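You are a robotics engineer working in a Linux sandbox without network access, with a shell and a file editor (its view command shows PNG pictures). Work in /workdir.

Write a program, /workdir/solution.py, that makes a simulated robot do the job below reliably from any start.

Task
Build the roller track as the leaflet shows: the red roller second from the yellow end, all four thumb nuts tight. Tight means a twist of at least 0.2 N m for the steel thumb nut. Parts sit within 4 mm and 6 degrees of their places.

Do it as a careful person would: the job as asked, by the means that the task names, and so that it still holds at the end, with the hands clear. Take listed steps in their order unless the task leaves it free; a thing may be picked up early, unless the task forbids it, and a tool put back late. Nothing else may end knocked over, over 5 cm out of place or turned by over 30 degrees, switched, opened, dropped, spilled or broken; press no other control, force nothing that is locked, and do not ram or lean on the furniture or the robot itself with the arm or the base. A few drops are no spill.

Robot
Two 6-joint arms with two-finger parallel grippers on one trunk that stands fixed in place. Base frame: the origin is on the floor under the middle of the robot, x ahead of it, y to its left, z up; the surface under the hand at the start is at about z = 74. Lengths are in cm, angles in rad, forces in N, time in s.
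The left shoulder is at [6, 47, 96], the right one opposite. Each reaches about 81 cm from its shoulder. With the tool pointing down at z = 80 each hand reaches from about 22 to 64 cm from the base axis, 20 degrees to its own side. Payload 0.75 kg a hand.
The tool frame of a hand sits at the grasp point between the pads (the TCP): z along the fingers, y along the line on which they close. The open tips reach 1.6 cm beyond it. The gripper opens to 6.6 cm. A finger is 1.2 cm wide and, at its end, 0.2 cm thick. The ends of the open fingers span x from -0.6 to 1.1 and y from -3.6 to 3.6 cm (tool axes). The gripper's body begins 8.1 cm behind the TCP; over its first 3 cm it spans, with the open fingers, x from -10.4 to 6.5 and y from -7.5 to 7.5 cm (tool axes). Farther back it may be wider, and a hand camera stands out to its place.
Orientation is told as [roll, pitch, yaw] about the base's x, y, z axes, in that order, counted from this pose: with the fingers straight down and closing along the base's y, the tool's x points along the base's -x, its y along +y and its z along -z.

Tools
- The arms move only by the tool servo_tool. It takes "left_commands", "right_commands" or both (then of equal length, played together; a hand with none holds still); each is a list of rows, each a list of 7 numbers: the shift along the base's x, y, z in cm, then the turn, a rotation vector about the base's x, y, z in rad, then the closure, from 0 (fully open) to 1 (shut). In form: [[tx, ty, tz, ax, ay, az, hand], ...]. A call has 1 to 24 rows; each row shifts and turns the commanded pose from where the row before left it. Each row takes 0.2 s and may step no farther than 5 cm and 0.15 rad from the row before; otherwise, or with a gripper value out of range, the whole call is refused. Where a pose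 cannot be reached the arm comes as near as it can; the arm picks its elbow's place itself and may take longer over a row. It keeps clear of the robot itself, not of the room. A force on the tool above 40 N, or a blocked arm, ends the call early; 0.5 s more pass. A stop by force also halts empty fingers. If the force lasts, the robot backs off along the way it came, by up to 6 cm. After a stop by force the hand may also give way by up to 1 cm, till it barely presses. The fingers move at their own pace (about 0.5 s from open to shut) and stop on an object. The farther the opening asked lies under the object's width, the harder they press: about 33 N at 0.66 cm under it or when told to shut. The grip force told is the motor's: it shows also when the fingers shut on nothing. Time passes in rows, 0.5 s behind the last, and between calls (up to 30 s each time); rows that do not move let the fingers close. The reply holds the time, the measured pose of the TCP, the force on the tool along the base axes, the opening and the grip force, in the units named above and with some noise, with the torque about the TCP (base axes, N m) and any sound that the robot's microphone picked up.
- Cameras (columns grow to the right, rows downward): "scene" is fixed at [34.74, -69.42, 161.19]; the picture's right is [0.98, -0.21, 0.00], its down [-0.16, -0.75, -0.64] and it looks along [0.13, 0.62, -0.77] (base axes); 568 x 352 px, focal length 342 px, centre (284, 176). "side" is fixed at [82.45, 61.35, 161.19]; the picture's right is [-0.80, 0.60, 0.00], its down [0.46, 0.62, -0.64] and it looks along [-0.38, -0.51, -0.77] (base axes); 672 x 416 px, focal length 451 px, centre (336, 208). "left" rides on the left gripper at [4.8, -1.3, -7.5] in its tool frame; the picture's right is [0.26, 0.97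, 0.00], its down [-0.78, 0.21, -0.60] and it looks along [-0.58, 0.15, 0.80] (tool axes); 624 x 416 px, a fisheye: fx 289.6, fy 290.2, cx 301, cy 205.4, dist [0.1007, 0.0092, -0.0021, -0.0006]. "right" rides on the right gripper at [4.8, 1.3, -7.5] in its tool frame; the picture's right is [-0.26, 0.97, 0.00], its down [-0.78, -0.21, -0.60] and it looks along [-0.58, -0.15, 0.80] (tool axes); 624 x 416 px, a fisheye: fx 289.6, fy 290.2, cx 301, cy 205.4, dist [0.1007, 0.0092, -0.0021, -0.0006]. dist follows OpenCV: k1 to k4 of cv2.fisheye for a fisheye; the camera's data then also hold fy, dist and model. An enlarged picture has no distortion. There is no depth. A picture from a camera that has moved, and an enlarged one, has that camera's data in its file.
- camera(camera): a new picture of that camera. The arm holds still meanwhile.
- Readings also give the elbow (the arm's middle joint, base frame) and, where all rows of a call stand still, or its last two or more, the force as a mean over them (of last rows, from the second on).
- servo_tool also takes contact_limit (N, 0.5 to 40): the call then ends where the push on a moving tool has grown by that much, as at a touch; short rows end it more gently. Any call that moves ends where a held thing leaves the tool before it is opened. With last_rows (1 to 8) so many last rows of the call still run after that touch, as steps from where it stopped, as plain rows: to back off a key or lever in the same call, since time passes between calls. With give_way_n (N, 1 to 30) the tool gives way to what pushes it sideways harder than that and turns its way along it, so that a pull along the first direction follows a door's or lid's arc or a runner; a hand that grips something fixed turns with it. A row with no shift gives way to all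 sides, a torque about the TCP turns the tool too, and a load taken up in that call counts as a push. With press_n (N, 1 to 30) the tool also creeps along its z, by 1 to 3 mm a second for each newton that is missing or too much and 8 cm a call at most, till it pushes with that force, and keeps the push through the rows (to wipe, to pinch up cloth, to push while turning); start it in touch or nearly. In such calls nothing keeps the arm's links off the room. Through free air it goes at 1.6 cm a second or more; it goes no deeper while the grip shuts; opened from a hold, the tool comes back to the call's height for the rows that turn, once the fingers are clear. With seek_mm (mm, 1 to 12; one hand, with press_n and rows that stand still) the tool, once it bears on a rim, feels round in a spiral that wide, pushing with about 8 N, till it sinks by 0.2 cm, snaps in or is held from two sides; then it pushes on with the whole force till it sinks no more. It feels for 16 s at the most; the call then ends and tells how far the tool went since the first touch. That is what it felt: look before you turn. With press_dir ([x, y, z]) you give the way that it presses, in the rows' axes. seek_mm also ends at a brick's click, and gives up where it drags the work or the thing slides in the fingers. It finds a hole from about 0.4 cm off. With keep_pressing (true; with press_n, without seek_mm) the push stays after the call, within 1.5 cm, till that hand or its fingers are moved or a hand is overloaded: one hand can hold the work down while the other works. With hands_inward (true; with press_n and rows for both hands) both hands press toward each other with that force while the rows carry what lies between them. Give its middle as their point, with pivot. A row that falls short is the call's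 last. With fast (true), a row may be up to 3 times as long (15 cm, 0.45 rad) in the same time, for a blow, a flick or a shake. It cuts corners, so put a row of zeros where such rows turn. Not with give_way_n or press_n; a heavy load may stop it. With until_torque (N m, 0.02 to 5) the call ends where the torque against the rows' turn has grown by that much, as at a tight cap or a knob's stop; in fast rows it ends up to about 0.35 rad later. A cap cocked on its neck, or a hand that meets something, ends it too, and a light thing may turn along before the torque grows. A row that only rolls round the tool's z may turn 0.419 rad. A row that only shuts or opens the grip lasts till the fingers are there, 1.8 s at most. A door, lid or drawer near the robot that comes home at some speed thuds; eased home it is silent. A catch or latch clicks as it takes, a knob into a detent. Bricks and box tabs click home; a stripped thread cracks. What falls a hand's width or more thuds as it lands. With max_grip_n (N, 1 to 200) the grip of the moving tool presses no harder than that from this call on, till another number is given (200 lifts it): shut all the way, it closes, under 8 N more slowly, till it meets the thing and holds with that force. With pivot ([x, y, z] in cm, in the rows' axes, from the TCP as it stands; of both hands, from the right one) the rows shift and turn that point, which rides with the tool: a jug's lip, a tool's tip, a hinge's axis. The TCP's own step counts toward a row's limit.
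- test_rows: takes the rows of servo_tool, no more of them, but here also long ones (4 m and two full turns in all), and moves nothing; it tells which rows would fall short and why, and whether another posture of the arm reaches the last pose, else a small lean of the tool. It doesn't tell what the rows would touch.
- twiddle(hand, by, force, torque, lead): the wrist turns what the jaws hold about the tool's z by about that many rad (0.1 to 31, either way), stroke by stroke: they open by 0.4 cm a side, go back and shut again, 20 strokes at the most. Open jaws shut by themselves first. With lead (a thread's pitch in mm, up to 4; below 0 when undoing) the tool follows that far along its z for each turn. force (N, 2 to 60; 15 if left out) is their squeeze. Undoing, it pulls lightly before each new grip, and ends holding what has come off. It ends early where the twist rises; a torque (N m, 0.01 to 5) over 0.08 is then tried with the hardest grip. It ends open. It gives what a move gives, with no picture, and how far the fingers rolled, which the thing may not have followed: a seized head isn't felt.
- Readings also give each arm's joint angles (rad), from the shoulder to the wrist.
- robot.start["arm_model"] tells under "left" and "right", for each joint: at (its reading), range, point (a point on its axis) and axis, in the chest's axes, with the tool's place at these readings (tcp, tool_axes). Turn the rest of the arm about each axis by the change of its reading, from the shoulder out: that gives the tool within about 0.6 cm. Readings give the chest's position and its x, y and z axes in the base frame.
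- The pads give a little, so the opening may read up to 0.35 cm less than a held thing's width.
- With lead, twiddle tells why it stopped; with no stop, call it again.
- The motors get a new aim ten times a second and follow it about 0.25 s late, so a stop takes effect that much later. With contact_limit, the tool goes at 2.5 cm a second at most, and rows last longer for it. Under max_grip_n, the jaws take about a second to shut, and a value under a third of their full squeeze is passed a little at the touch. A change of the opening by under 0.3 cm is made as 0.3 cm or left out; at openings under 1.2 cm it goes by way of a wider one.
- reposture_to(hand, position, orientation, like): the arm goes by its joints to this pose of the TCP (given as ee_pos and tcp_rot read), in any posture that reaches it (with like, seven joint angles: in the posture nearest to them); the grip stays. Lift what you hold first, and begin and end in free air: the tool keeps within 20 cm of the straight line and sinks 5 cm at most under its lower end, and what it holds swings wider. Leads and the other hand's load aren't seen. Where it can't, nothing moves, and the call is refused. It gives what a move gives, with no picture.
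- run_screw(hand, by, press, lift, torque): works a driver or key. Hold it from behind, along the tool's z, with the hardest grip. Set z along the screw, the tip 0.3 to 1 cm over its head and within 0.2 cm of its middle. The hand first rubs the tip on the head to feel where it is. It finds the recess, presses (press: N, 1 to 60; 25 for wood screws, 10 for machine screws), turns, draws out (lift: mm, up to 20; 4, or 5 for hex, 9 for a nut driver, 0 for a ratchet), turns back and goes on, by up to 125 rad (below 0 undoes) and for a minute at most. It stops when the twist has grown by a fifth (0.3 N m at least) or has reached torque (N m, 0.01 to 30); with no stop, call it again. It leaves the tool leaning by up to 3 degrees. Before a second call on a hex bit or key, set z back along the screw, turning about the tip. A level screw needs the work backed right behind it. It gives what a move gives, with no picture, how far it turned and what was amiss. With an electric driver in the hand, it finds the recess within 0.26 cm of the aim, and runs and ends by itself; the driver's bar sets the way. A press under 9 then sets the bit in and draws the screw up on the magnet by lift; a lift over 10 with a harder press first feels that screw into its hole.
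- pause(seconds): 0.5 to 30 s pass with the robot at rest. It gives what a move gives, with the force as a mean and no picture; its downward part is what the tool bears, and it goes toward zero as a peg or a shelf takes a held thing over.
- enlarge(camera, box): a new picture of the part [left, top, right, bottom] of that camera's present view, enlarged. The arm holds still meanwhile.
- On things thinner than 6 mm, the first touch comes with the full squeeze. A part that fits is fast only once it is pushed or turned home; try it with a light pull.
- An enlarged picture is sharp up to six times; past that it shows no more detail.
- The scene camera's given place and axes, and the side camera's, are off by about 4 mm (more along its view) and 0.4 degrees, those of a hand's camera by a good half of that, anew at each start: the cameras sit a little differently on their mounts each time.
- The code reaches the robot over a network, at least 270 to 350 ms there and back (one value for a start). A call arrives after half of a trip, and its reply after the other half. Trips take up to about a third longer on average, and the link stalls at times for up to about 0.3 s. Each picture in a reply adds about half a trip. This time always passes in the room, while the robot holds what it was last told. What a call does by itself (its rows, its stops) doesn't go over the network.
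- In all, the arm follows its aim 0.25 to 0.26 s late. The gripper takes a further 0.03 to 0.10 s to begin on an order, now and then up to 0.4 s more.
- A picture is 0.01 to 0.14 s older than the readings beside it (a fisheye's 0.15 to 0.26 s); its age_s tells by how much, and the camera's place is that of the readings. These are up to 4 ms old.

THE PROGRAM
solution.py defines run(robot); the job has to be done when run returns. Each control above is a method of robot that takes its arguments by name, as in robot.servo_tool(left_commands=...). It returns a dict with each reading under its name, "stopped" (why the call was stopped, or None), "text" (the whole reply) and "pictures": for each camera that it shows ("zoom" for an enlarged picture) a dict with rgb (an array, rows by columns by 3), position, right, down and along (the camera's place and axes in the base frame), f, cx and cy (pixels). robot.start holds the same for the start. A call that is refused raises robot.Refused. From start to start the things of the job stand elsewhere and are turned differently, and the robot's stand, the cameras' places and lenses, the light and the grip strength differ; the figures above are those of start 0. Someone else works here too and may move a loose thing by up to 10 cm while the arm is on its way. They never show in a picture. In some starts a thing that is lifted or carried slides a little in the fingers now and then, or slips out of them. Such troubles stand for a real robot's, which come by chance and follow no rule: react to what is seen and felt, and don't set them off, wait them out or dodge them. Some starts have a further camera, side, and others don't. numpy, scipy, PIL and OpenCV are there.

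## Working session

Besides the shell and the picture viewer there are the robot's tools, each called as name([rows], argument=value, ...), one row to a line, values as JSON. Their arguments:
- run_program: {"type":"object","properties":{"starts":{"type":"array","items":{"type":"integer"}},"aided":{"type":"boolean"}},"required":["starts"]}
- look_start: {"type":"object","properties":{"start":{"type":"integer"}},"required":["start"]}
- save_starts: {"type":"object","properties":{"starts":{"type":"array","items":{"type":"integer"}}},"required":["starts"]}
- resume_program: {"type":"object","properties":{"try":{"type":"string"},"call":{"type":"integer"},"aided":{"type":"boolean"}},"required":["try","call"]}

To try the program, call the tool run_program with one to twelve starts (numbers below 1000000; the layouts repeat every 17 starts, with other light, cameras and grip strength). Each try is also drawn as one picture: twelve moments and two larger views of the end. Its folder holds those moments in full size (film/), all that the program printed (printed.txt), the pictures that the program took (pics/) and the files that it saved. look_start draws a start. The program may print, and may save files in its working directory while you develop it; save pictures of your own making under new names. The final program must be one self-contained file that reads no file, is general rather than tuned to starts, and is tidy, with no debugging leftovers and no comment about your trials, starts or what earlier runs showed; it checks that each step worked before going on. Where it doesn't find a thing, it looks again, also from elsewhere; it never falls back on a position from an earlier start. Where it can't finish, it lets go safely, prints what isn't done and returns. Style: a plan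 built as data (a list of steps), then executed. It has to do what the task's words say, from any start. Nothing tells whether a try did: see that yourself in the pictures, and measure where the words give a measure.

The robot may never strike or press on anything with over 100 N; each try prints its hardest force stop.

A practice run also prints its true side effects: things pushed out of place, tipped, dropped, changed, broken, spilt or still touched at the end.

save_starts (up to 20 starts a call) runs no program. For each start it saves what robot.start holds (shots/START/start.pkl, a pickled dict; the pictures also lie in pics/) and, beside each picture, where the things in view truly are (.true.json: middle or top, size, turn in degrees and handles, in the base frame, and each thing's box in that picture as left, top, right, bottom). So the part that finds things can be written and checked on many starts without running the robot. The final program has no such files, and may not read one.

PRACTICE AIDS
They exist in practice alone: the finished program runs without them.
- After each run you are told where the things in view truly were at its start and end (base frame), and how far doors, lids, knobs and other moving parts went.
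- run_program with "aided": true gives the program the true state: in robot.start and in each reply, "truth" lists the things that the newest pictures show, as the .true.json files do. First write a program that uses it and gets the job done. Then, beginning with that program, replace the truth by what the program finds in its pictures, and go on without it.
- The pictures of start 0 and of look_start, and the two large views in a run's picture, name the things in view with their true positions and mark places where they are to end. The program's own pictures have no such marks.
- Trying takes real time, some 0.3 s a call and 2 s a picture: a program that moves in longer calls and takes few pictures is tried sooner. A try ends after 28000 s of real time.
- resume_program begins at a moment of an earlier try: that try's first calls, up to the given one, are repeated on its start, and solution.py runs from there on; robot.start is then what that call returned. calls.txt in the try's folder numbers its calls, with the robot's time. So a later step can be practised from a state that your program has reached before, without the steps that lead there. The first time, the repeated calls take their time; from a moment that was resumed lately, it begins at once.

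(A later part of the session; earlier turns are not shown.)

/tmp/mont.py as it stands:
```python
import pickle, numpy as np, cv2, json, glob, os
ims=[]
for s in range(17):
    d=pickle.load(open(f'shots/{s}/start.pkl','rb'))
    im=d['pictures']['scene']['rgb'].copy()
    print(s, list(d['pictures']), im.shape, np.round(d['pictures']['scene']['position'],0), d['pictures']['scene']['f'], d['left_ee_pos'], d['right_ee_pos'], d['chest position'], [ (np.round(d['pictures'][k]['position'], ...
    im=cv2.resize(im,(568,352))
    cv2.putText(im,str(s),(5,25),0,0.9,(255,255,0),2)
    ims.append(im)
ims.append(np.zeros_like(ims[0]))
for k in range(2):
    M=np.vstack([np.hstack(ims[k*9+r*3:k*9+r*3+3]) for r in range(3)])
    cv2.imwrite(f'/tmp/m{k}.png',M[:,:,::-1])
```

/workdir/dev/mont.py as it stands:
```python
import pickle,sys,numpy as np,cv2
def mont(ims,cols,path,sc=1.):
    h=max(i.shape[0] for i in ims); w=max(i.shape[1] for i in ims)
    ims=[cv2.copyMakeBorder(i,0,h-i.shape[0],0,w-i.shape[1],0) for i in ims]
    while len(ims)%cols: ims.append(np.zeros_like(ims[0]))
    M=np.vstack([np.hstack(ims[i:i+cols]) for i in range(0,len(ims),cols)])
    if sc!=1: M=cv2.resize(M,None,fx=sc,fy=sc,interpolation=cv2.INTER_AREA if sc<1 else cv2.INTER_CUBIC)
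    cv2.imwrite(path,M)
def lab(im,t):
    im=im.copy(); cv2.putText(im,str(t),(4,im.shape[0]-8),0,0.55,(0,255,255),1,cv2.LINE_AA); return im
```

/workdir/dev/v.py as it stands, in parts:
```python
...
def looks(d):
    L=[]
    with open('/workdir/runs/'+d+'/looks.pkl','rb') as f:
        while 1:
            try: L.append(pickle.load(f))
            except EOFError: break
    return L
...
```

```bash
cd /workdir; grep -v "candidate\|  frame " runs/027_start1006/report.txt | sed -n '/^ 617 .*STEP/,/^ 700 /p' | grep -v "^ 683\|^ 617.*part" | cut -c1-200 | head -30; cd dev; python - <<'E'
from v import looks
print([m['call'] for m in looks('027_start1006') if 495<m['call']<640])
E
python v.py 027_start1006:562r,628r,624r,622r 2 1.3
```

```text
 617 1012.5 STEP mount entry block 1
 617 1012.5 TAKE entry block right 0.04 [ 40.  -32.   75.3] to [ 33.9 -15.8  78.3] mounting
 619 1024.2   part entry block q 0.35 n 106 [   1.7    2.7    0.2   -0.1    0.2 -137.5]
 628 1049.4   examine entry block ['-0.23', '0.21']
 628 1049.4 TROUBLE mount entry block 1 the entry block is not where it was
 628 1049.4 STEP free the hands
 631 1058.8 STEP find the frame and the parts
 658 1093.7   part rail q 0.97 n 265 [ 1.5  1.2  0.6  2.8 -1.6  2.1]
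 658 1093.7   part rail q 0.83 n 283 [-1.4  0.4  0.4  2.2  4.8 16.1]
 658 1093.7   part entry block q 0.26 n 134 [ -1.7   2.1  -0.2  -0.2  -0.4 -17. ]
 658 1093.7   part entry block q 0.19 n 141 [ 1.  -3.1  0.1 -0.3  1.2 57.9]
 658 1093.7   part entry block q 0.30 n 134 [-1.5 -1.2  0.   0.1 -0.  -2. ]
 658 1093.7   part entry block q 0.32 n 141 [  0.3   3.7   0.   -0.3  -0.1 -22.7]
 658 1093.7   part entry block q 0.35 n 141 [  3.4 -14.6  -0.6   0.5  -0.5  34.9]
 658 1093.7   part entry block q 0.33 n 141 [  0.1   3.3  -0.1  -0.    0.4 -22.4]
 658 1093.7   part entry block q 0.14 n 141 [-1.2 -0.4 -0.1 -0.1 -0.6  5.1]
 658 1093.7   part entry block q 0.25 n 126 [-1.3 -1.5  0.   0.1 -0.  -3. ]
 658 1093.7   part entry block q 0.34 n 125 [-3.7 -5.5  0.1  0.2 -0.4 32.2]
 658 1093.7   earlier entry block [ 40. -32.]
 658 1093.7   part entry block q 0.25 n 134 [  0.4   1.2  -0.1  -0.2  -0.5 -20.4]
 658 1093.7   part thumb nut q 1.00 n 95 [ 1.5 -0.1 -0.4 -0.   0.1  0. ]
 658 1093.7   part thumb nut q 0.86 n 85 [-0.1  1.4  0.1  0.4  0.1  0. ]
 658 1093.7   part thumb nut q 0.87 n 103 [-0.5  0.7  0.1  0.2  0.1 -0. ]
 658 1093.7   part thumb nut q 0.93 n 96 [ 0.1  1.1 -0.4  0.   0.4 -0. ]
 685 1145.8   part entry block q 0.38 n 114 [   2.     2.3    0.1    0.     0.2 -138.4]
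 694 1171.1   examine entry block ['-0.22', '0.22']
 694 1171.1 TROUBLE mount entry block 1 the entry block is not where it was
 694 1171.1 STEP free the hands
 697 1180.5 STEP find the frame and the parts
 724 1214.9   part rail q 0.96 n 271 [-0.7  1.5  0.9  2.9 -2.1  2. ]
[496, 499, 504, 512, 514, 516, 518, 520, 522, 525, 527, 529, 531, 533, 535, 537, 539, 541, 543, 545, 547, 550, 552, 554, 556, 558, 560, 562, 569, 571, 573, 575, 577, 579, 582, 584, 586, 588, 590, 592, 594, 596, 598, 600, 602, 604, 607, 609, 611, 613, 615, 617, 619, 622, 624, 626, 628, 635, 637, 639]
```

View /tmp/v.png

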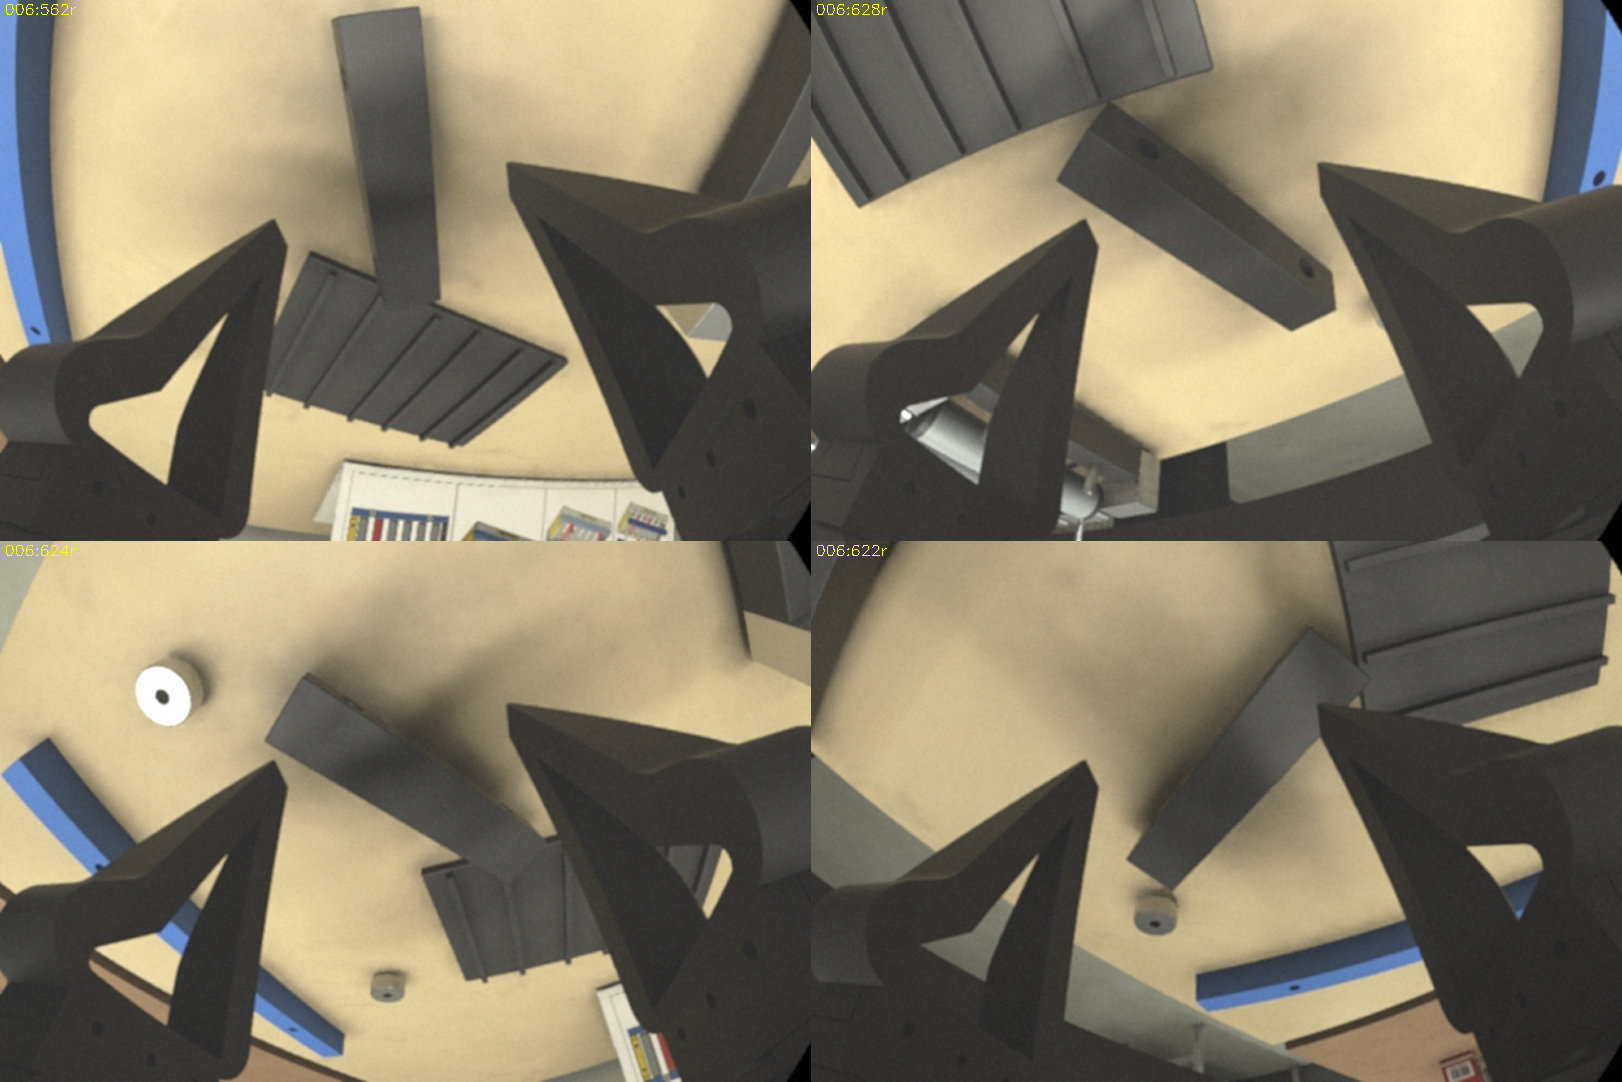

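```bash
cd /workdir/dev; cat y7.py; echo ------; cat t6.py; echo -----; cat sv.py; echo ----; cat mk.sh; cat e5.py; ls
```

```text
from sv import *
import zlib
L=looks('023_start417')
for call in (930,1070,1353):
    m=[m for m in L if m['call']<=call][-1]; w=mkw('',m,L)
    S=pickle.loads(zlib.decompress(open(sorted(glob.glob('/workdir/runs/023_start417/state_*'))[-2],'rb').read())); w.bench.__dict__.update(S['bench'])
    part=w.bench.parts[-1]; P=[pic(m) for m in L if m['call']<=call][-4:]
    yaw,angle=w.judge(part,P); t0=time.time()
    for i in range(2):
        h=w.bench.turning_hold(part,yaw,angle); laid=h.leave@inverse(h.take)@part.placed
        print(call,round(yaw,2),angle,h.hand,round(h.cost,2),h.take[:3,3],h.take[:3,2],h.leave[:3,3],h.leave[:3,2],laid[:3,2],round(time.time()-t0,1))
        if abs(laid[2,2])>0.5: break
        part.placed=laid; yaw=heading(laid@pose(axes=rotation(-angle*Y)))
------
def run(robot):
    b=Builder(robot); b.survey(); DATA=[]
    def truth(p):
        T=[t for t in b.rig.last['truth'] if t['name']=={'thumb nut':'steel thumb nut','rail':'guide rail'}.get(p.kind.name,p.kind.name)]
        t=min(T,key=lambda t:np.linalg.norm(np.array(t['centre'])-p.placed[:3,3])); report('TRUTH',t['centre'],t['yaw'],t['tilt'],'believed',p.placed[:3,3]); return t
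    def turn(p,yaw,angle,to):
        k=p.kind; orig=k.tipped
        k.tipped=lambda x,y,w,a: orig(x,y,w,to if a!=angle else a)
        saved=angle; hold=b.bench.turning_hold(p,yaw,angle if angle else 1e-9) if angle else None
        if not angle:
            k.tipped=lambda x,y,w,a: orig(x,y,w,to if a==0 else 0)
            hold=b.bench.turning_hold(p,yaw,1e-9)
        del k.tipped
        b.turn_over(p,hold); return hold.hand
    def view(p,hand,label):
        c0=STATE['calls']; P=b.look_round(hand,p.placed[:3,3]); t=truth(p); pl=p.placed.copy()
        try: r=b.judge(p,P)
        except Trouble as e: r=None; report('TROUBLE',e)
        report('LABEL',label,r); DATA.append(dict(kind=p.kind.name,label=label,calls=(c0,STATE['calls']),truth=t,placed=pl)); pickle.dump(DATA,open('data.pkl','wb'))
        return r,t
    def settle_as(p,angle):
        k=p.kind; ax=p.placed[:3,:3]@np.array(k.tip_axis); yaw=np.arctan2(ax[1],ax[0])-(np.pi/2 if k is NUT else 0); return yaw
    try:
        nuts=sorted(b.bench.loose(NUT),key=lambda p:np.linalg.norm(p.placed[:2,3]-(42,-35)))
        for p,seq in ((nuts[0],(np.pi/2,np.pi-.15)),(nuts[1],(0.9,))):
            yaw,angle=heading(p.placed),0; view(p,'right',0); p.placed=NUT.tipped(*p.placed[:2,3],yaw,0)
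            for to in seq:
                h=turn(p,yaw,angle,to); yaw=settle_as(p,to); r,t=view(p,h,to); angle=min(NUT.tip_angles,key=lambda a:abs(a-to)); p.placed=NUT.tipped(*p.placed[:2,3],yaw,angle)
            b.put_right(p,h); truth(p)
        for k in (ENTRY_BLOCK,RAIL):
            p=b.bench.loose(k)[-1]; yaw=heading(p.placed)
            h=turn(p,yaw,0,1.0); view(p,h,np.pi/2); b.put_right(p,h); truth(p)
    except Exception: report(traceback.format_exc()); print(traceback.format_exc()[-500:])
    flush()
-----
# offline replay of the surveys in logged runs
from q4 import *
import ld,re,zlib
LOGS=[]
ld.report=lambda *a:LOGS.append(' '.join(map(str,a)))
NAMES={'guide rail':RAIL,'end stop':END_STOP,'entry block':ENTRY_BLOCK,'brake roller':RED_ROLLER,'plain roller':PLAIN_ROLLER,'steel thumb nut':NUT}
def stocks(run):
    "call numbers at which take_stock ran"
    out=[]
    for l in open('/workdir/runs/'+run+'/report.txt'):
        if '  candidate' in l:
            c=int(l.split()[0])
            if c not in out: out.append(c)
    return out
def mkw(run,m,L):
    w=Builder.__new__(Builder); c=Calibration.__new__(Calibration); c.state,c.covariance=[a.copy() for a in m['cal']]
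    c.nominal_mount={}
    for h in HANDS:
        k=next(x for x in L if x['hand']==h); c.nominal_mount[h]=k['mount']@inverse(from_twist(k['cal'][0][c.ARM[h]][12:]))
    w.calibration=c; w.bench=Bench(c); w.calibrated=True; w.unsure=None; w.doubts=[]
    for p,(n,pl,held,mo) in zip(w.bench.parts,m['parts']): p.placed,p.mounted,p.held=pl,mo,held; p.tight=mo and p.kind is NUT and pl[2,3]<82
    return w
def replay(run,call,L=None,trust=.88):
    L=L or looks(run); i=max(j for j,m in enumerate(L) if m['call']<=call)
    S=[m for m in L[:i+1] if (m['camera']@inverse(m['mount']))[2,3]>92.5][-12:]
    n=L[min(i+1,len(L)-1)]; n=n if np.abs(n['frame']-L[i]['frame']).max()<3 else L[i]; w=mkw(run,{**n,'parts':L[i]['parts']},L); P=[pic(m) for m in S]; LOGS.clear(); w.take_stock(P,trust)
    T={}
    for m in S:
        for t in m['truth'] or []: T[t['name'],tuple(np.round(t['centre'],0))]=t
    return w,P,list(T.values())
def show(w):
    H=np.maximum(w.bench.heights(),w.bench.ground); im=cv2.applyColorMap((np.clip((H-74)/8,0,1)**.5*255).astype(np.uint8),2); im[w.bench.table==0]//=3
    im[w.bench.lane>0]=im[w.bench.lane>0]//2+100
    return im[::-1,::-1].copy()
def one(run):
    L=looks(run); out=[]
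    for c in stocks(run)[:7]:
        w,P,T=replay(run,c,L); bad=[]
        for p in w.bench.parts:
            if p.mounted: continue
            cs=[t['centre'] for t in T if NAMES.get(t['name']) is p.kind]
            e=np.nan if p.placed is None or not cs else np.linalg.norm(np.array(cs)-p.placed[:3,3],axis=1).min()
            if not e<1.6: bad.append((p.kind.name,round(float(e),1),None if p.placed is None else p.placed[:3,3].round(1)))
        low=[]
        for a,b in zip(LOGS,LOGS[1:]):
            if 'earlier' in a: low.append('E '+a.split()[1]+b.split(' q ')[1][:4])
            if 'candidate' in a:
                s=float(a.split('[')[0].split()[-1]); q=float(b.split(' q ')[1][:4])
                if (s<0.7 and q>0.45) or (s>0.55 and q<0.65): low.append('%s %.2f/%.2f'%(a.split()[1],s,q))
        out.append(f'{run} {c} {bad} {low}')
    return out
if __name__=='__main__':
    from multiprocessing import Pool
    with Pool(2) as p:
        for o in p.imap(one,sys.argv[1:]): print('\n'.join(o))
----
#!/bin/bash
# mk.sh [state.pkl] [test.py]
cd /workdir/dev; cat src/*.py x0.py $2 > ../solution.py
if [ -n "$1" ]; then python - $1 >> ../solution.py <<'P'
import sys,base64
print("def BLOB():\n    import base64\n    return base64.b64decode(%r)"%base64.b64encode(open(sys.argv[1],'rb').read()).decode())
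P
fi
python -c "import ast;ast.parse(open('../solution.py').read())"
import glob
def any_sub(old,new):
    hits=[f for f in sorted(glob.glob('/workdir/dev/src/*.py')) if old in open(f).read()]
    assert len(hits)==1,(old,hits)
    t=open(hits[0]).read(); assert t.count(old)==1,(old,t.count(old))
    open(hits[0],'w').write(t.replace(old,new))
an1.py
ba0.py
ba1.py
ba2.py
base.py
e1.py
e2.py
e3.py
e4.py
e5.py
fin.py
fing.py
fing2.py
fk.py
geo.py
k0.py
k1.py
ld.py
m.py
mk.sh
mont.py
n1.py
n2.py
n3.py
n4.py
n5.py
n6.py
o1.py
o2.py
o3.py
o4.py
o5.py
o6.py
o7.py
o8.py
o9.py
old
p.py
q1.py
q2.py
q3.py
q4.py
q5.py
src
sv.py
t1.py
t2.py
t20.py
t21.py
t22.py
t23.py
t24.py
t25.py
t26.py
t27.py
t28.py
t29.py
t3.py
t4.py
t5.py
t6.py
v.py
x0.py
x1.py
x2.py
x3.py
x4.py
x5.py
xa.py
y1.py
y2.py
y3.py
y4.py
y5.py
y6.py
y7.py
```

```bash
cd /workdir; for r in 437 433; do echo == $r; grep -v "candidate\|  frame " runs/027_start$r/report.txt | grep -B8 -A2 "TROUBLE" | cut -c1-200 | grep -v "   part \(plain\|red\|thumb\|end\|entry\)" | head -90; done
```

```text
== 437
  58  114.8 TAKE rail right 0.01 [34.6 -0.4 75.1] to [ 43.5 -52.5  75.1] 
  61  125.0   part rail q 0.93 n 150 [-0.1 -0.1  2.1 -0.7  2.1 -2.2]
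  61  125.0   holes 1.00
  68  134.3    opening 2.14 33.0 [ 0.1 -0.  -1.5]
  69  134.3   held rail q 0.92 n 52 [ -0.   -0.2   1.5  -0.4 -14.7  -5. ] [ 0.2 -0.   1.5] holes 0.00
  69  134.3    carry 43 [83.3 85.3 87.3 87.3 87.3 86.7 86.8 86.9 87.  87.  87.1 87.1 87.1 87.1 85.1 84.4 84.4 84.4 84.3 82.7 82.7 82.7 82.7 82.7 82.7 82.7 82.7 82.5 82.5 82.5 82.5 82.5 82.5 82.5 81.1 
 80.3 80.3 79.7 79.7]
  70  138.5 NOTE heard: thud | stopped in row 11 (right hand): the held thing left the tool; the commanded pose is now the measured one
  70  138.5 TROUBLE lay each rail ready a move was stopped: stopped in row 11 (right hand): the held thing left the tool; the commanded pose is now the measured one
  70  138.5 STEP free the hands
  73  145.3 STEP find the frame and the parts
--
 100  181.6 STEP find a way for the frame
 100  181.6 STEP lay each rail ready
 100  181.6 TAKE rail right 0.01 [30.5 -3.9 75. ] to [ 43.5 -52.5  75.1] 
 102  195.9   part rail q 0.68 n 175 [ 2.   0.8  0.8 -3.1  0.2  1.5]
 102  195.9   holes 0.00
 102  195.9 TROUBLE lay each rail ready the rail is not where it was
 102  195.9 STEP free the hands
 105  203.2 STEP find the frame and the parts
--
 132  239.0 STEP find a way for the frame
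 132  239.0 STEP lay each rail ready
 132  239.0 TAKE rail right 0.00 [30.4 -3.8 75. ] to [ 42.  -52.5  75.1] 
 134  254.0   part rail q 0.73 n 166 [ 0.9  0.   1.5 -1.7 -2.   1.1]
 134  254.0   holes 0.12
 143  280.2   examine rail ['0.50', '0.80']
 143  280.2 TROUBLE lay each rail ready the rail cannot be set upright
 143  280.2 STEP free the hands
 147  291.9 STEP find the frame and the parts
--
 174  327.5 TAKE rail right 0.00 [30.5 -3.7 75. ] to [ 42.  -52.5  75.1] 
 176  342.5   part rail q 0.69 n 180 [ 1.1  0.2  1.2 -1.5  2.5 -0. ]
 176  342.5   holes 0.00
 185  368.5   examine rail ['0.50', '0.80']
 185  368.5 TURN rail right 5.23 [28.6 -9.5 76.5] [-0.  0. -1.] [31.7 -9.6 76.5] [-0. -0. -1.]
 194  384.9    opening 2.14 32.8 [ 0.9 -1.1 -0. ]
 194  384.9    carry 9 [82.  82.  82.  82.  82.  82.  82.  82.  81.9]
 195  387.6 NOTE stopped in row 7 (right hand): the held thing left the tool; the commanded pose is now the measured one
 195  387.6 TROUBLE lay each rail ready a move was stopped: stopped in row 7 (right hand): the held thing left the tool; the commanded pose is now the measured one
 195  387.6 STEP free the hands
 198  394.1 STEP find the frame and the parts
--
 390  765.9 TAKE thumb nut right 0.00 [ 29.4 -21.   74.7] to [31.5 -3.  74.7] 
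 393  775.3   holes 1.00
 397  781.2    opening 2.38 32.9 [ 0.   0.9 -1.4]
 398  781.2   held thumb nut q 0.88 n 80 [ 0.2 -0.4 -1.3 -0.6 -8.4 -0.1] [ 0.3 -0.   1.1] holes 1.00
 398  781.2    carry 12 [77.7 77.7 77.7 77.7 77.7 77.7 77.7 77.7 77.7 77.7 77.7 77.7]
 399  785.4 NOTE stopped in row 11 (right hand): the held thing left the tool; the commanded pose is now the measured one
 399  785.4 TROUBLE lay each thumb nut ready a move was stopped: stopped in row 11 (right hand): the held thing left the tool; the commanded pose is now the measured one
 399  785.4 STEP free the hands
 402  792.6 STEP find the frame and the parts
--
 582 1094.9 STEP mount plain roller 3
 582 1094.9 TAKE plain roller right 0.06 [ 54.4 -24.1  76.1] to [34.2  2.6 78.2] mounting
 584 1099.7   holes 1.00
 588 1106.2    opening 2.86 33.3 [-1.  -1.  -2.1]
 589 1106.2   held plain roller q 0.84 n 75 [-0.   0.1 -0.1  0.  -0.3 -2.3] [-2.9  0.   1. ] holes 1.00
 589 1106.2    carry 22 [80.3 80.3 81.7 83.7 83.7 83.7 85.  87.  87.  87.  87.  87.  87.  85.  84.6 84.6 84.6 84.7 84.7 84.7 84.3 84.3]
 590 1110.6 NOTE stopped in row 12 (right hand): the held thing left the tool; the commanded pose is now the measured one
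 590 1110.6 TROUBLE mount plain roller 3 a move was stopped: stopped in row 12 (right hand): the held thing left the tool; the commanded pose is now the measured one
 590 1110.6 STEP free the hands
 593 1116.8 STEP find the frame and the parts
--
 823 1484.1    insert rail 2.6 0.28 0.07 [-0.9  0.8] [  4.8  11.9  -8.2 -12.7  10.8   9.8]
 825 1486.5   held rail q 0.82 n 72 [-2.2 -0.1  0.1 -0.2 17.8 -1.8] [-6.2 -0.   2.2] holes 0.44
 825 1486.5    insert rail -0.1 0.2 0.16 [ 1.2 -3.4] [ 3.9 15.1  1.3 -9.4 -7.8  3. ]
 830 1492.6   part rail q 0.89 n 200 [ 0.4  0.3  0.3 -0.2  0.5  0.5]
 830 1492.6    seated rail 0.06 0.001
 830 1492.6 STEP mount thumb nut 1
 830 1492.6 TAKE thumb nut left 0.00 [37.5 22.5 74.7] to [25.6 10.1 82.3] mounting
 832 1497.6 TROUBLE mount thumb nut 1 the thumb nut is not where it was
 832 1497.6 STEP free the hands
 835 1503.9 STEP find the frame and the parts
== 433
  46   91.8    carry 37 [81.6 81.6 82.1 84.1 84.1 84.1 84.1 84.3 84.3 84.3 84.3 84.3 85.5 87.5 87.6 87.6 87.6 87.6 87.6 87.6 85.6 84.7 84.7 84.7 83.  83.  83.  83.  83.  82.8 82.8 82.8 82.8 82.7 82.1 
  49  102.5   held rail q 1.00 n 78 [-0.1  0.   0.   0.1  0.4 -0.6] [ 0.1 -0.   1.5] holes 1.00
  51  105.3    lay [ 0.7 -0.4 -0.2] [ 3.  13.6 -1.7 -3.  -8.9  4.8]
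  52  106.4    lay [ 2.3 -0.3 -0.6] [ 2.5 17.3  9.8 -9.3 -4.  10.9]
  57  111.7   part rail q 1.00 n 150 [ 0.3 -0.3 -0.1 -0.  -2.5  1.2]
  57  111.7 TAKE rail left 0.03 [37.1  6.5 75. ] to [52.5 58.5 75.1] 
  59  119.0   part rail q 0.78 n 155 [  0.   26.3   0.5  -4.2  -0.7 -26.6]
  59  119.0   holes 0.00
  59  119.0 TROUBLE lay each rail ready the rail is not where it was
  59  119.0 STEP free the hands
  62  126.3 STEP find the frame and the parts
```

```bash
cd /workdir/runs; ls | cut -c1-3 | uniq -c | tail -12; for d in 020_* 021_* 022_* 023_* 024_* 027_*; do [ -f $d/printed.txt ] && echo "$d: $(grep -v '^The roller\|^Traceback' $d/printed.txt | sed 's/a move was stopped: stopped in row [0-9]* ([a-z]* hand): the held thing left the tool.*/DROP/; s/is not where it was/NW/; s/lay each //; s/ ready//' | uniq -c | sed 's/^ *//' | cut -c1-70 | tr '\n' ';' | cut -c1-420)"; done
```

```text
      1 014
      1 015
      1 016
      4 017
      2 018
      2 019
      4 020
     12 021
     12 022
     12 023
     12 024
     12 027
020_start201: 
020_start202: 1 ,h,np.pi/2); b.put_right(p,h); truth(p);1                                             ~~~~~~~~~~~^^^^^;1   File "solution.py", line 1568, in put_right;1     yaw, angle = self.examine(part, hand);1                  ~~~~~~~~~~~~^^^^^^^^^^^^;1   File "solution.py", line 1353, in examine;1     return self.judge(part, pictures);1            ~~~~~~~~~~^^^^^^^^^^^^^^^^;1   File "solution.py", line 1374, in judge;1     rai
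020_start203: 1 ~~~~~~~^^^^^^^^^^^^^^^^^^^^^^^^^^^^^^^^^^^^^^^^^^^^;1   File "solution.py", line 760, in follow;1     self.rig.play({self: self.commands(path)}, touching);1     ~~~~~~~~~~~~~^^^^^^^^^^^^^^^^^^^^^^^^^^^^^^^^^^^^^^^;1   File "solution.py", line 840, in play;1     raise Trouble(f"a move was stopped: {stopped}");1 <run_path>.Trouble: a move was stopped: stopped in row 1 (left hand);1 ;
020_start204: 
021_start307: 4 thumb nut: the thumb nut is not seen in the hand;1 mount thumb nut 1: the thumb nut does not go in;1 mount thumb nut 1: the thumb nut is not seen in the hand;5 tighten thumb nut 1: a call was refused: the rows must be a list of ;1 Not done: tighten thumb nut 1; mount thumb nut 2; tighten thumb nut ;1 end real 2630 cpu 118 calls 1058;
021_start308: 1 thumb nut: DROP;5 plain roller: the plain roller cannot be brought within reach;1 Not done: find a way for the frame; rail; lay each end stop ready; l;1 end real 1028 cpu 90 calls 399;
021_start309: 1 thumb nut: DROP;1 mount plain roller 3: DROP;1 mount thumb nut 1: the thumb nut is not seen in the hand;1 free the hands: the thumb nut is not seen in the hand;1 end real 3021 cpu 96 calls 1016;
021_start310: 2 find a way for the frame: there is no room to draw the frame nearer;1 draw the frame nearer: not found: end stop;5 find the frame and the parts: not found: end stop;1 Not done: find a way for the frame; rail; lay each end stop ready; l;1 end real 1496 cpu 153 calls 566;
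021_start311: 1 mount thumb nut 3: the thumb nut is not seen in the hand;1 free the hands: the thumb nut is not seen in the hand;1 mount thumb nut 3: the thumb nut does not go in;1 free the hands: a move was stopped: stopped in row 5 (right hand): t;1 mount thumb nut 4: the frame NW;1 end real 3393 cpu 91 calls 1117;
021_start312: 1 thumb nut: the thumb nut is not seen in the hand;1 mount thumb nut 3: the thumb nut does not go in;3 mount thumb nut 3: DROP;1 mount thumb nut 3: a move was stopped: stopped in row 11 (right hand;1 Not done: mount thumb nut 3; tighten thumb nut 3; mount thumb nut 4;;1 end real 2615 cpu 77 calls 945;
021_start313: 1 plain roller: the plain roller cannot be brought within reach;1 mount rail 1: a move was stopped: stopped in row 6 (right hand): the;1 mount thumb nut 1: the thumb nut is not seen in the hand;1 free the hands: the thumb nut is not seen in the hand;1 mount thumb nut 4: the thumb nut is not seen in the hand;1 free the hands: the thumb nut is not seen in the hand;1 end real 3606 cpu 107 calls 1243;
021_start314: 1 mount thumb nut 2: the thumb nut does not go in;1 mount thumb nut 2: the thumb nut NW;2 find the frame and the parts: a call was refused: it found no way th;5 tighten thumb nut 2: a call was refused: the rows must be a list of ;1 Not done: tighten thumb nut 2; mount thumb nut 3; tighten thumb nut ;1 end real 2266 cpu 74 calls 874;
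021_start315: 1 rail: something is in the way of the rail;1 free the hands: a move was stopped: stopped in row 1 (right hand): t;1 rail: DROP;1 mount thumb nut 2: the frame NW;1 free the hands: a move was stopped: stopped in row 4 (left hand): th;1 mount thumb nut 2: the frame NW;1 free the hands: DROP;1 mount thumb nut 2: the frame NW;1 free the hands: DROP;1 mount thumb nut 2: the frame NW;1 free the hands: DROP;1 mount thumb nu
021_start316: 1 mount plain roller 2: DROP;1 mount thumb nut 1: the thumb nut is not seen in the hand;1 free the hands: the thumb nut is not seen in the hand;1 mount thumb nut 4: the thumb nut is not seen in the hand;1 free the hands: the thumb nut is not seen in the hand;1 check the track: the entry block is not in its place;2 mount entry block 1: the grip on the entry block failed;1 mount entry block 1: the entry block NW;1 moun
021_start317: 1 rail: DROP;1 rail: something is in the way of the rail;1 thumb nut: DROP;1 mount thumb nut 3: the thumb nut is not seen in the hand;1 free the hands: the thumb nut is not seen in the hand;1 mount thumb nut 3: DROP;1 mount thumb nut 3: the thumb nut does not go in;1 free the hands: something is in the way of the thumb nut;1 mount thumb nut 3: a move was stopped: stopped in row 4 (right hand);1 end real 3956 cpu 126 
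021_start318: 1 mount thumb nut 1: the thumb nut does not go in;1 free the hands: something is in the way of the thumb nut;1 free the hands: a move was stopped: stopped in row 10 (left hand): t;5 tighten thumb nut 1: the thumb nut does not get tight;1 Not done: tighten thumb nut 1; mount thumb nut 2; tighten thumb nut ;1 end real 6081 cpu 74 calls 1750;
022_start404: 1 end real 2318 cpu 66 calls 817;
022_start405: 1 thumb nut: the thumb nut NW;1 end real 2350 cpu 80 calls 862;
022_start406: 1 end real 2211 cpu 67 calls 817;
022_start407: 1 end real 2608 cpu 70 calls 906;
022_start408: 1 mount entry block 1: DROP;1 mount entry block 1: the entry block NW;1 mount rail 2: DROP;1 mount thumb nut 4: DROP;1 end real 3154 cpu 115 calls 1134;
022_start409: 1 end real 2489 cpu 67 calls 800;
022_start410: 1 end real 2372 cpu 95 calls 871;
022_start411: 1 rail: the rail NW;1 mount thumb nut 4: the thumb nut NW;1 end real 2349 cpu 84 calls 881;
022_start412: 1 end real 2716 cpu 68 calls 907;
022_start413: 1 end real 2186 cpu 72 calls 832;
022_start414: 1 end stop: DROP;1 mount red roller 1: DROP;1 end real 2546 cpu 87 calls 922;
022_start415: 1 rail: the rail NW;1 end real 2280 cpu 76 calls 847;
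023_start416: 1 mount thumb nut 2: the thumb nut NW;1 end real 2413 cpu 85 calls 842;
023_start417: 1 end stop: DROP;1 mount thumb nut 1: DROP;1 mount thumb nut 3: DROP;1 mount thumb nut 4: the thumb nut NW;1 mount thumb nut 4: the thumb nut cannot be set upright;1 mount thumb nut 4: the thumb nut NW;1 mount thumb nut 4: the thumb nut cannot be set upright;1 mount thumb nut 4: the thumb nut cannot be brought within reach;1 mount thumb nut 4: the thumb nut cannot be set upright;1 mount thumb nut 4: the thumb nut NW;
023_start418: 1 end real 2152 cpu 78 calls 794;
023_start419: 1 end real 2400 cpu 80 calls 897;
023_start420: 1 rail: the rail NW;1 end real 2396 cpu 94 calls 843;
023_start421: 1 end real 2514 cpu 78 calls 862;
023_start422: 1 tighten thumb nut 2: the frame NW;1 end real 2471 cpu 84 calls 902;
023_start423: 1 end real 2653 cpu 80 calls 997;
023_start424: 1 thumb nut: the thumb nut NW;1 mount thumb nut 2: DROP;1 mount thumb nut 2: the thumb nut NW;1 mount thumb nut 2: DROP;1 end real 2619 cpu 121 calls 993;
023_start425: 1 draw the frame nearer: the frame has not come near enough;1 end real 2443 cpu 98 calls 905;
023_start426: 1 rail: the rail NW;1 mount thumb nut 4: the thumb nut NW;1 end real 2422 cpu 96 calls 869;
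023_start427: 1 draw the frame nearer: the frame has not come near enough;1 end real 2326 cpu 92 calls 834;
024_start1000: 4 mount plain roller 5: the grip on the plain roller failed;
024_start1001: 1 mount red roller 1: DROP;
024_start1002: 1 thumb nut: the thumb nut NW;
024_start1003: 
024_start1004: 1 thumb nut: the thumb nut NW;1 plain roller: the plain roller cannot be brought within reach;
024_start1005: 1 thumb nut: DROP;7 find the frame and the parts: not found: plain roller;1 Not done: find the frame and the parts; find a way for the frame; ra;
024_start1006: 1 mount rail 1: DROP;1 tighten thumb nut 2: the thumb nut does not get tight;1 mount thumb nut 4: DROP;
024_start1007: 1 mount thumb nut 4: the thumb nut is not in its place;
024_start1008: 
024_start1009: 1 rail: DROP;
024_start1010: 1 mount thumb nut 3: the thumb nut NW;
024_start1011: 
027_start1000: 1 end real 3365 cpu 63 calls 835;
027_start1004: 1 end real 3594 cpu 62 calls 859;
027_start1005: 1 mount plain roller 4: DROP;1 end real 3508 cpu 72 calls 869;
027_start1006: 1 rail: the rail NW;1 entry block: DROP;1 mount entry block 1: DROP;6 mount entry block 1: the entry block NW;1 Not done: mount entry block 1; mount rail 1; mount rail 2; mount thu;1 end real 3360 cpu 175 calls 895;
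027_start430: 1 end real 3676 cpu 65 calls 917;
027_start431: 1 thumb nut: DROP;1 mount thumb nut 2: DROP;1 end real 3623 cpu 81 calls 959;
027_start432: 1 thumb nut: DROP;1 end real 3486 cpu 71 calls 864;
027_start433: 1 rail: the rail NW;1 end real 3546 cpu 72 calls 812;
027_start434: 1 end real 3373 cpu 63 calls 866;
027_start435: 1 mount thumb nut 1: DROP;1 end real 3392 cpu 66 calls 864;
027_start436: 1 end real 3468 cpu 63 calls 814;
027_start437: 1 rail: DROP;1 rail: the rail NW;1 rail: the rail cannot be set upright;1 rail: DROP;1 thumb nut: DROP;1 mount plain roller 3: DROP;1 mount thumb nut 1: the thumb nut NW;1 end real 4183 cpu 132 calls 1200;
```

```bash
cd /workdir/runs; grep -h "snug" 027_start*/report.txt | cut -c1-160 | head -70; head -80 027_start1000/rolls.txt; grep -n "rolls" -B12 -A5 ../dev/x0.py
```

```text
 578  989.0    snug [0.0, 0.15, 0.06, 0.01, 0.08, 0.14, 0.21, 0.23, 0.29, 0.24, 0.3, 0.18, 0.1] 33.3 2.38
 646 1163.4    snug [0.0, 0.03, 0.04, 0.02, 0.09, 0.16, 0.2, 0.23, 0.28, 0.26, 0.33, 0.28] 32.2 2.35
 716 1329.8    snug [0.0, 0.04, 0.16, 0.35, 0.31] 32.7 2.35
 792 1485.1    snug [0.0, -0.04, -0.05, -0.05, -0.02, -0.01, -0.03, 0.02, 0.01, -0.05, -0.05, -0.01, 0.01] 33.7 2.33
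 817 1539.2    snug [0.0, 0.02, 0.12, 0.2, 0.23, 0.31, 0.37] 32.9 2.35
 600 1065.9    snug [0.0, 0.17, 0.23, 0.27, 0.32] 32.9 2.33
 685 1251.7    snug [0.0, 0.07, 0.09, 0.12, 0.15, 0.16, 0.25, 0.28, 0.28] 33.4 2.33
 756 1432.4    snug [0.0, 0.08, 0.03, 0.19, 0.32, 0.34] 32.3 2.34
 841 1637.1    snug [0.0, 0.1, 0.18, 0.25, 0.23, 0.24, 0.13, 0.06, 0.16, 0.24, 0.3, 0.35] 33.2 2.34
 622 1078.3    snug [0.0, 0.14, 0.02, 0.2, 0.25, 0.26, 0.35, 0.37] 32.7 2.34
 706 1257.8    snug [0.0, 0.13, 0.12, 0.2, 0.07, 0.11, 0.03, 0.14, 0.16, 0.18, 0.26, 0.29, 0.37] 32.7 2.36
 780 1436.8    snug [0.0, 0.16, 0.22, 0.33, 0.24, 0.21, 0.18, 0.12, 0.08, 0.0, 0.12, 0.19, 0.26] 32.7 2.34
 851 1610.3    snug [0.0, 0.27, 0.23, 0.18, 0.14, 0.04, 0.03, 0.1, 0.2, 0.29, 0.28] 33.2 2.36
 610 1037.1    snug [0.0, -0.01, 0.08, 0.13, 0.2, 0.28, 0.34] 24.5 2.35
 689 1205.8    snug [0.0, 0.0, 0.02, 0.09, 0.2, 0.22, 0.22, 0.2, 0.17, 0.08, 0.04, 0.07, 0.07] 24.2 2.35
 710 1239.5    snug [0.0, 0.1, 0.02, 0.11, 0.17, 0.25, 0.21, 0.16, 0.16, 0.14, 0.11, 0.04, 0.08] 23.6 2.35
 723 1261.0    snug [0.0, 0.09, 0.1, 0.06, 0.1, 0.2, 0.28, 0.29] 24.5 2.35
 798 1443.5    snug [0.0, 0.14, 0.09, 0.11, 0.1, 0.15, 0.24, 0.16, 0.28, 0.2, 0.26, 0.15, 0.07] 24.5 2.4
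 816 1472.5    snug [0.0, 0.22, 0.27, 0.24, 0.2, 0.14, 0.11, 0.13, 0.23, 0.27, 0.29] 23.9 2.36
 897 1657.3    snug [0.0, 0.17, 0.1, 0.14, 0.05, 0.1, 0.16, 0.23, 0.25, 0.24, 0.16, 0.13, 0.11] 23.8 2.4
 646 1128.0    snug [0.0, 0.08, 0.06, 0.07, 0.19, 0.18, 0.3, 0.24, 0.32, 0.24, 0.16, 0.1, 0.03] 33.1 2.35
 774 1385.5    snug [0.0, 0.14, 0.14, 0.19, 0.31, 0.25, 0.21, 0.19, 0.13, 0.0, 0.01, 0.11, 0.2] 33.4 2.33
 841 1555.5    snug [0.0, -0.02, 0.14, 0.2, 0.32, 0.24, 0.23, 0.19, 0.16, 0.16, 0.06, -0.01, 0.02] 33.3 2.33
 915 1708.5    snug [0.0, -0.07, -0.05, -0.02, -0.01, -0.02, -0.01, 0.01, 0.02, 0.02, -0.04, 0.04, -0.04] 32.3 2.33
 941 1770.1    snug [0.0, 0.09, 0.15, 0.2, 0.28, 0.36] 32.9 2.33
 613 1043.5    snug [0.0, 0.25, 0.27, 0.23, 0.18, 0.21, 0.13, 0.13, 0.11, 0.03, 0.08, 0.2, 0.21] 24.0 2.35
 691 1217.0    snug [0.0, 0.14, 0.13, 0.25, 0.24, 0.32, 0.21, 0.31, 0.04, 0.22, 0.23, 0.05, 0.04] 23.8 2.32
 762 1380.6    snug [0.0, 0.19, 0.25, 0.25, 0.25, 0.22, 0.14, 0.18, 0.16, 0.14, 0.16, 0.2, 0.23] 24.3 2.35
 846 1555.2    snug [0.0, 0.03, 0.09, 0.2, 0.19, 0.24, 0.25, 0.17, 0.15, 0.13, 0.1, 0.05, -0.04] 24.0 2.35
 598 1051.8    snug [0.0, 0.19, 0.15, 0.11, 0.16, 0.3, 0.36] 33.7 2.35
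 660 1215.5    snug [0.0, 0.23, 0.21, 0.3, 0.32] 33.2 2.38
 725 1372.6    snug [0.0, 0.05, 0.14, 0.18, 0.38, 0.38] 32.9 2.35
 792 1540.8    snug [0.0, 0.05, 0.15, 0.23, 0.26, 0.22, 0.16, 0.16, 0.11, 0.13, 0.23, 0.29, 0.29] 33.5 2.35
 586 1001.9    snug [0.0, 0.08, 0.08, 0.16, 0.19, 0.29, 0.25, 0.23, 0.18, 0.18, 0.15, 0.06, 0.05] 32.7 2.34
 670 1186.0    snug [0.0, 0.17, 0.23, 0.2, 0.13, 0.1, 0.06, -0.04, 0.09, 0.17, 0.24, 0.22, 0.36] 32.8 2.34
 692 1221.2    snug [0.0, 0.13, 0.23, 0.3, 0.23, 0.19, 0.14, 0.14, 0.06, 0.03, 0.04, 0.2, 0.29] 33.2 2.34
 769 1385.3    snug [0.0, 0.05, 0.13, 0.21, 0.25, 0.38, 0.33] 33.3 2.37
 846 1547.2    snug [0.0, 0.11, 0.23, 0.28, 0.34] 33.0 2.35
 578  939.2    snug [0.0, 0.09, 0.13, 0.15, 0.29, 0.3] 29.1 2.32
 697 1179.3    snug [0.0, 0.17, 0.16, 0.12, 0.16, -0.01, 0.01, 0.03, 0.16, 0.26, 0.27, 0.26, 0.23] 29.5 2.36
 765 1342.7    snug [0.0, 0.06, 0.24, 0.35, 0.42] 29.7 2.32
 846 1521.8    snug [0.0, 0.12, 0.06, 0.02, 0.09, 0.16, 0.18, 0.25, 0.29, 0.33] 29.5 2.36
 592 1014.7    snug [0.0, 0.18, 0.15, 0.08, 0.01, 0.07, 0.2, 0.4, 0.37] 32.8 2.33
 671 1186.6    snug [0.0, 0.12, 0.13, 0.16, 0.1, 0.07, 0.02, 0.13, 0.17, 0.23, 0.21, 0.25, 0.31] 32.9 2.33
 733 1347.8    snug [0.0, 0.12, 0.07, 0.16, 0.21, 0.28, 0.32] 32.6 2.33
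 796 1500.4    snug [0.0, 0.13, 0.25, 0.29, 0.29] 32.7 2.33
 929 1711.5    snug [0.0, 0.19, 0.16, 0.17, 0.12, 0.08, 0.03, 0.05, 0.1, 0.22, 0.41, 0.2, 0.29] 32.6 2.38
 947 1743.5    snug [0.0, 0.23, 0.26, 0.25, 0.28, 0.15, 0.07, 0.0, 0.0, 0.08, 0.21, 0.37, 0.24] 33.1 2.36
1022 1924.6    snug [0.0, 0.19, 0.28, 0.2, 0.16, 0.08, 0.04, 0.19, 0.24, 0.29, 0.31] 32.5 2.35
1104 2116.8    snug [0.0, 0.18, 0.12, -0.02, 0.15, 0.19, 0.21, 0.32, 0.3] 33.0 2.35
1182 2291.4    snug [0.0, -0.02, 0.08, 0.17, 0.29, 0.27] 32.9 2.35
538 left 0 0.36363636363636354 -2.7000 -0.0070 -0.03 4.2 0.1 0
543 left 0 1.0 2.7000 0.0134 0.01 2.33 31.4 0
544 left 0 0.36363636363636354 -2.7000 -0.0041 0.03 4.22 0.1 0
545 left 0 1.0 2.7000 0.0074 0.09 2.38 33.3 0
546 left 0 0.36363636363636354 -2.7000 -0.0002 0.07 4.18 0.0 0
547 left 0 1.0 2.7000 0.0111 0.06 2.38 32.8 0
548 left 0 0.36363636363636354 -2.7000 -0.0074 0.0 4.18 0.1 0
549 left 0 1.0 2.7000 0.0078 0.07 2.33 33.3 0
550 left 0 0.36363636363636354 -2.7000 -0.0126 0.02 4.22 0.0 0
551 left 0 1.0 2.7000 0.0109 0.03 2.33 33.0 0
552 left 0 0.36363636363636354 -2.7000 -0.0077 0.04 4.22 0.0 0
553 left 0 1.0 2.7000 0.0044 0.06 2.38 32.9 0
554 left 0 0.36363636363636354 -2.7000 -0.0099 0.03 4.18 0.0 0
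555 left 0 1.0 2.7000 0.0099 0.09 2.38 32.7 0
556 left 0 0.36363636363636354 -2.7000 -0.0201 0.01 4.18 0.1 0
557 left 0 1.0 2.7000 -1.2488 -0.21 2.33 32.6 1
561 left 0 0.36363636363636354 -0.5000 0.0086 0.03 4.22 0.0 0
567 left 3 1.0 -0.4400 0.0206 0.2 2.38 33.1 0
568 left 3 1.0 -0.3800 0.0139 0.11 2.38 33.0 0
569 left 3 1.0 -0.3200 0.0129 0.06 2.35 33.5 0
570 left 3 1.0 -0.2600 0.0134 0.13 2.33 33.1 0
571 left 3 1.0 -0.2000 0.0229 0.19 2.33 32.8 0
572 left 3 1.0 -0.1400 0.0324 0.26 2.33 32.8 0
573 left 3 1.0 -0.0800 0.0379 0.28 2.35 33.3 0
574 left 3 1.0 -0.0200 0.0357 0.34 2.35 32.9 0
575 left 3 1.0 0.0400 0.0325 0.29 2.35 32.7 0
576 left 3 1.0 0.1000 0.0412 0.35 2.38 33.2 0
577 left 3 1.0 0.1600 0.0242 0.23 2.38 33.4 0
578 left 3 1.0 0.2200 0.0194 0.15 2.38 33.3 0
608 left 0 0.36363636363636354 -2.7000 -0.0041 0.0 4.18 0.0 0
611 left 0 1.0 2.7000 0.0173 0.09 2.33 33.0 0
612 left 0 0.36363636363636354 -2.7000 -0.0064 -0.02 4.22 0.0 0
613 left 0 1.0 2.7000 0.0098 0.07 2.38 32.9 0
614 left 0 0.36363636363636354 -2.7000 -0.0083 0.02 4.18 0.0 0
615 left 0 1.0 2.7000 0.0118 0.04 2.38 32.9 0
616 left 0 0.36363636363636354 -2.7000 -0.0103 0.0 4.18 0.0 0
617 left 0 1.0 2.7000 0.0044 0.06 2.33 32.9 0
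618 left 0 0.36363636363636354 -2.7000 -0.0111 0.0 4.22 0.0 0
619 left 0 1.0 2.7000 0.0024 0.03 2.35 33.7 0
620 left 0 0.36363636363636354 -2.7000 -0.0071 0.03 4.25 0.0 0
621 left 0 1.0 2.7000 0.0037 0.07 2.38 32.8 0
622 left 0 0.36363636363636354 -2.7000 -0.0159 0.0 4.18 0.0 0
623 left 0 1.0 2.7000 0.0065 0.1 2.38 32.8 0
624 left 0 0.36363636363636354 -2.7000 -0.0160 -0.01 4.18 0.1 0
625 left 0 1.0 2.7000 -1.2158 -0.18 2.33 33.1 1
629 left 0 0.36363636363636354 -0.5000 0.0088 0.0 4.2 0.2 0
636 left 3 1.0 -0.4400 0.0132 0.08 2.38 32.9 0
637 left 3 1.0 -0.3800 0.0155 0.09 2.35 32.3 0
638 left 3 1.0 -0.3200 0.0101 0.07 2.33 31.4 0
639 left 3 1.0 -0.2600 0.0149 0.14 2.33 31.2 0
640 left 3 1.0 -0.2000 0.0255 0.21 2.33 31.0 0
641 left 3 1.0 -0.1400 0.0292 0.25 2.33 31.1 0
642 left 3 1.0 -0.0800 0.0312 0.28 2.33 30.3 0
643 left 3 1.0 -0.0200 0.0356 0.33 2.33 31.2 0
644 left 3 1.0 0.0400 0.0364 0.31 2.35 31.3 0
645 left 3 1.0 0.1000 0.0438 0.38 2.35 31.9 0
646 left 3 1.0 0.1600 0.0349 0.33 2.35 32.2 0
685 right 0 0.36363636363636354 -2.7000 -0.0096 -0.02 4.2 0.1 0
688 right 0 1.0 2.7000 0.0149 0.04 2.33 33.5 0
689 right 0 0.36363636363636354 -2.7000 -0.0065 0.01 4.22 0.1 0
690 right 0 1.0 2.7000 0.0076 -0.03 2.38 33.1 0
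691 right 0 0.36363636363636354 -2.7000 -0.0057 -0.02 4.18 0.1 0
692 right 0 1.0 2.7000 0.0046 -0.04 2.38 33.0 0
693 right 0 0.36363636363636354 -2.7000 -0.0046 0.04 4.18 0.0 0
694 right 0 1.0 2.7000 0.0108 -0.02 2.33 32.4 0
695 right 0 0.36363636363636354 -2.7000 -0.0053 -0.04 4.22 0.1 0
696 right 0 1.0 2.7000 0.0077 -0.02 2.33 32.8 0
697 right 0 0.36363636363636354 -2.7000 -0.0027 0.05 4.22 0.0 0
698 right 0 1.0 2.7000 0.0077 -0.07 2.38 32.6 0
699 right 0 0.36363636363636354 -2.7000 -0.0092 -0.02 4.18 0.1 0
702 right 0 1.0 2.7000 0.0081 -0.01 2.38 33.2 0
703 right 0 0.36363636363636354 -2.7000 -0.0018 0.02 4.18 0.1 0
704 right 0 1.0 2.7000 -1.5960 -0.2 2.33 33.0 1
708 right 0 0.36363636363636354 -0.5000 0.0026 -0.04 4.22 0.1 0
713 right 3 1.0 -0.4400 0.0136 0.09 2.33 33.0 0
714 right 3 1.0 -0.3800 0.0291 0.21 2.33 33.2 0
715 right 3 1.0 -0.3200 0.0413 0.4 2.35 33.0 0
716 right 3 1.0 -0.2600 0.0376 0.36 2.35 32.7 0
746 right 0 0.36363636363636354 -2.7000 -0.0048 0.0 4.2 0.0 0
750 right 0 1.0 2.7000 0.0100 0.05 2.35 32.2 0
49-            b=load_state(robot,BLOB()); plan=build_plan(b); i=[s.title for s in plan].index(STATE['tag']) if STATE['tag']!='free the hands' else None
50-            if 'test' in globals(): test(b)
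51-            else:
52-                f=work_through(plan[i:]) if i is not None else 1
53-                work_through([Step("free the hands", b.free_hands)])
54-                if f: print(execute(plan,b))
55-        else: _run(robot)
56-    except Exception: report(traceback.format_exc()); print(traceback.format_exc()[-600:])
57-    flush(); print('end real %.0f cpu %.0f calls %d'%(time.time()-t0,time.process_time(),STATE.get('calls',0)))
58-_roll=Arm.roll
59-def roll2(self,angle,step=0.4,rest=0,**stop):
60-    r=_roll(self,angle,step,rest,**stop); R=self.rig.reply
61:    with open('rolls.txt','a') as f: print(STATE['calls'],self.hand,rest,self.closure,'%.4f %.4f'%(angle,wrapped(angle+SIDE[self.hand]*self.joints[5])),R[self.hand+'_ft_torque'][2],self.opening,R[self.hand+'_gripper_force'],int(bool(r)),file=f)
62-    return r
63-Arm.roll=roll2
```

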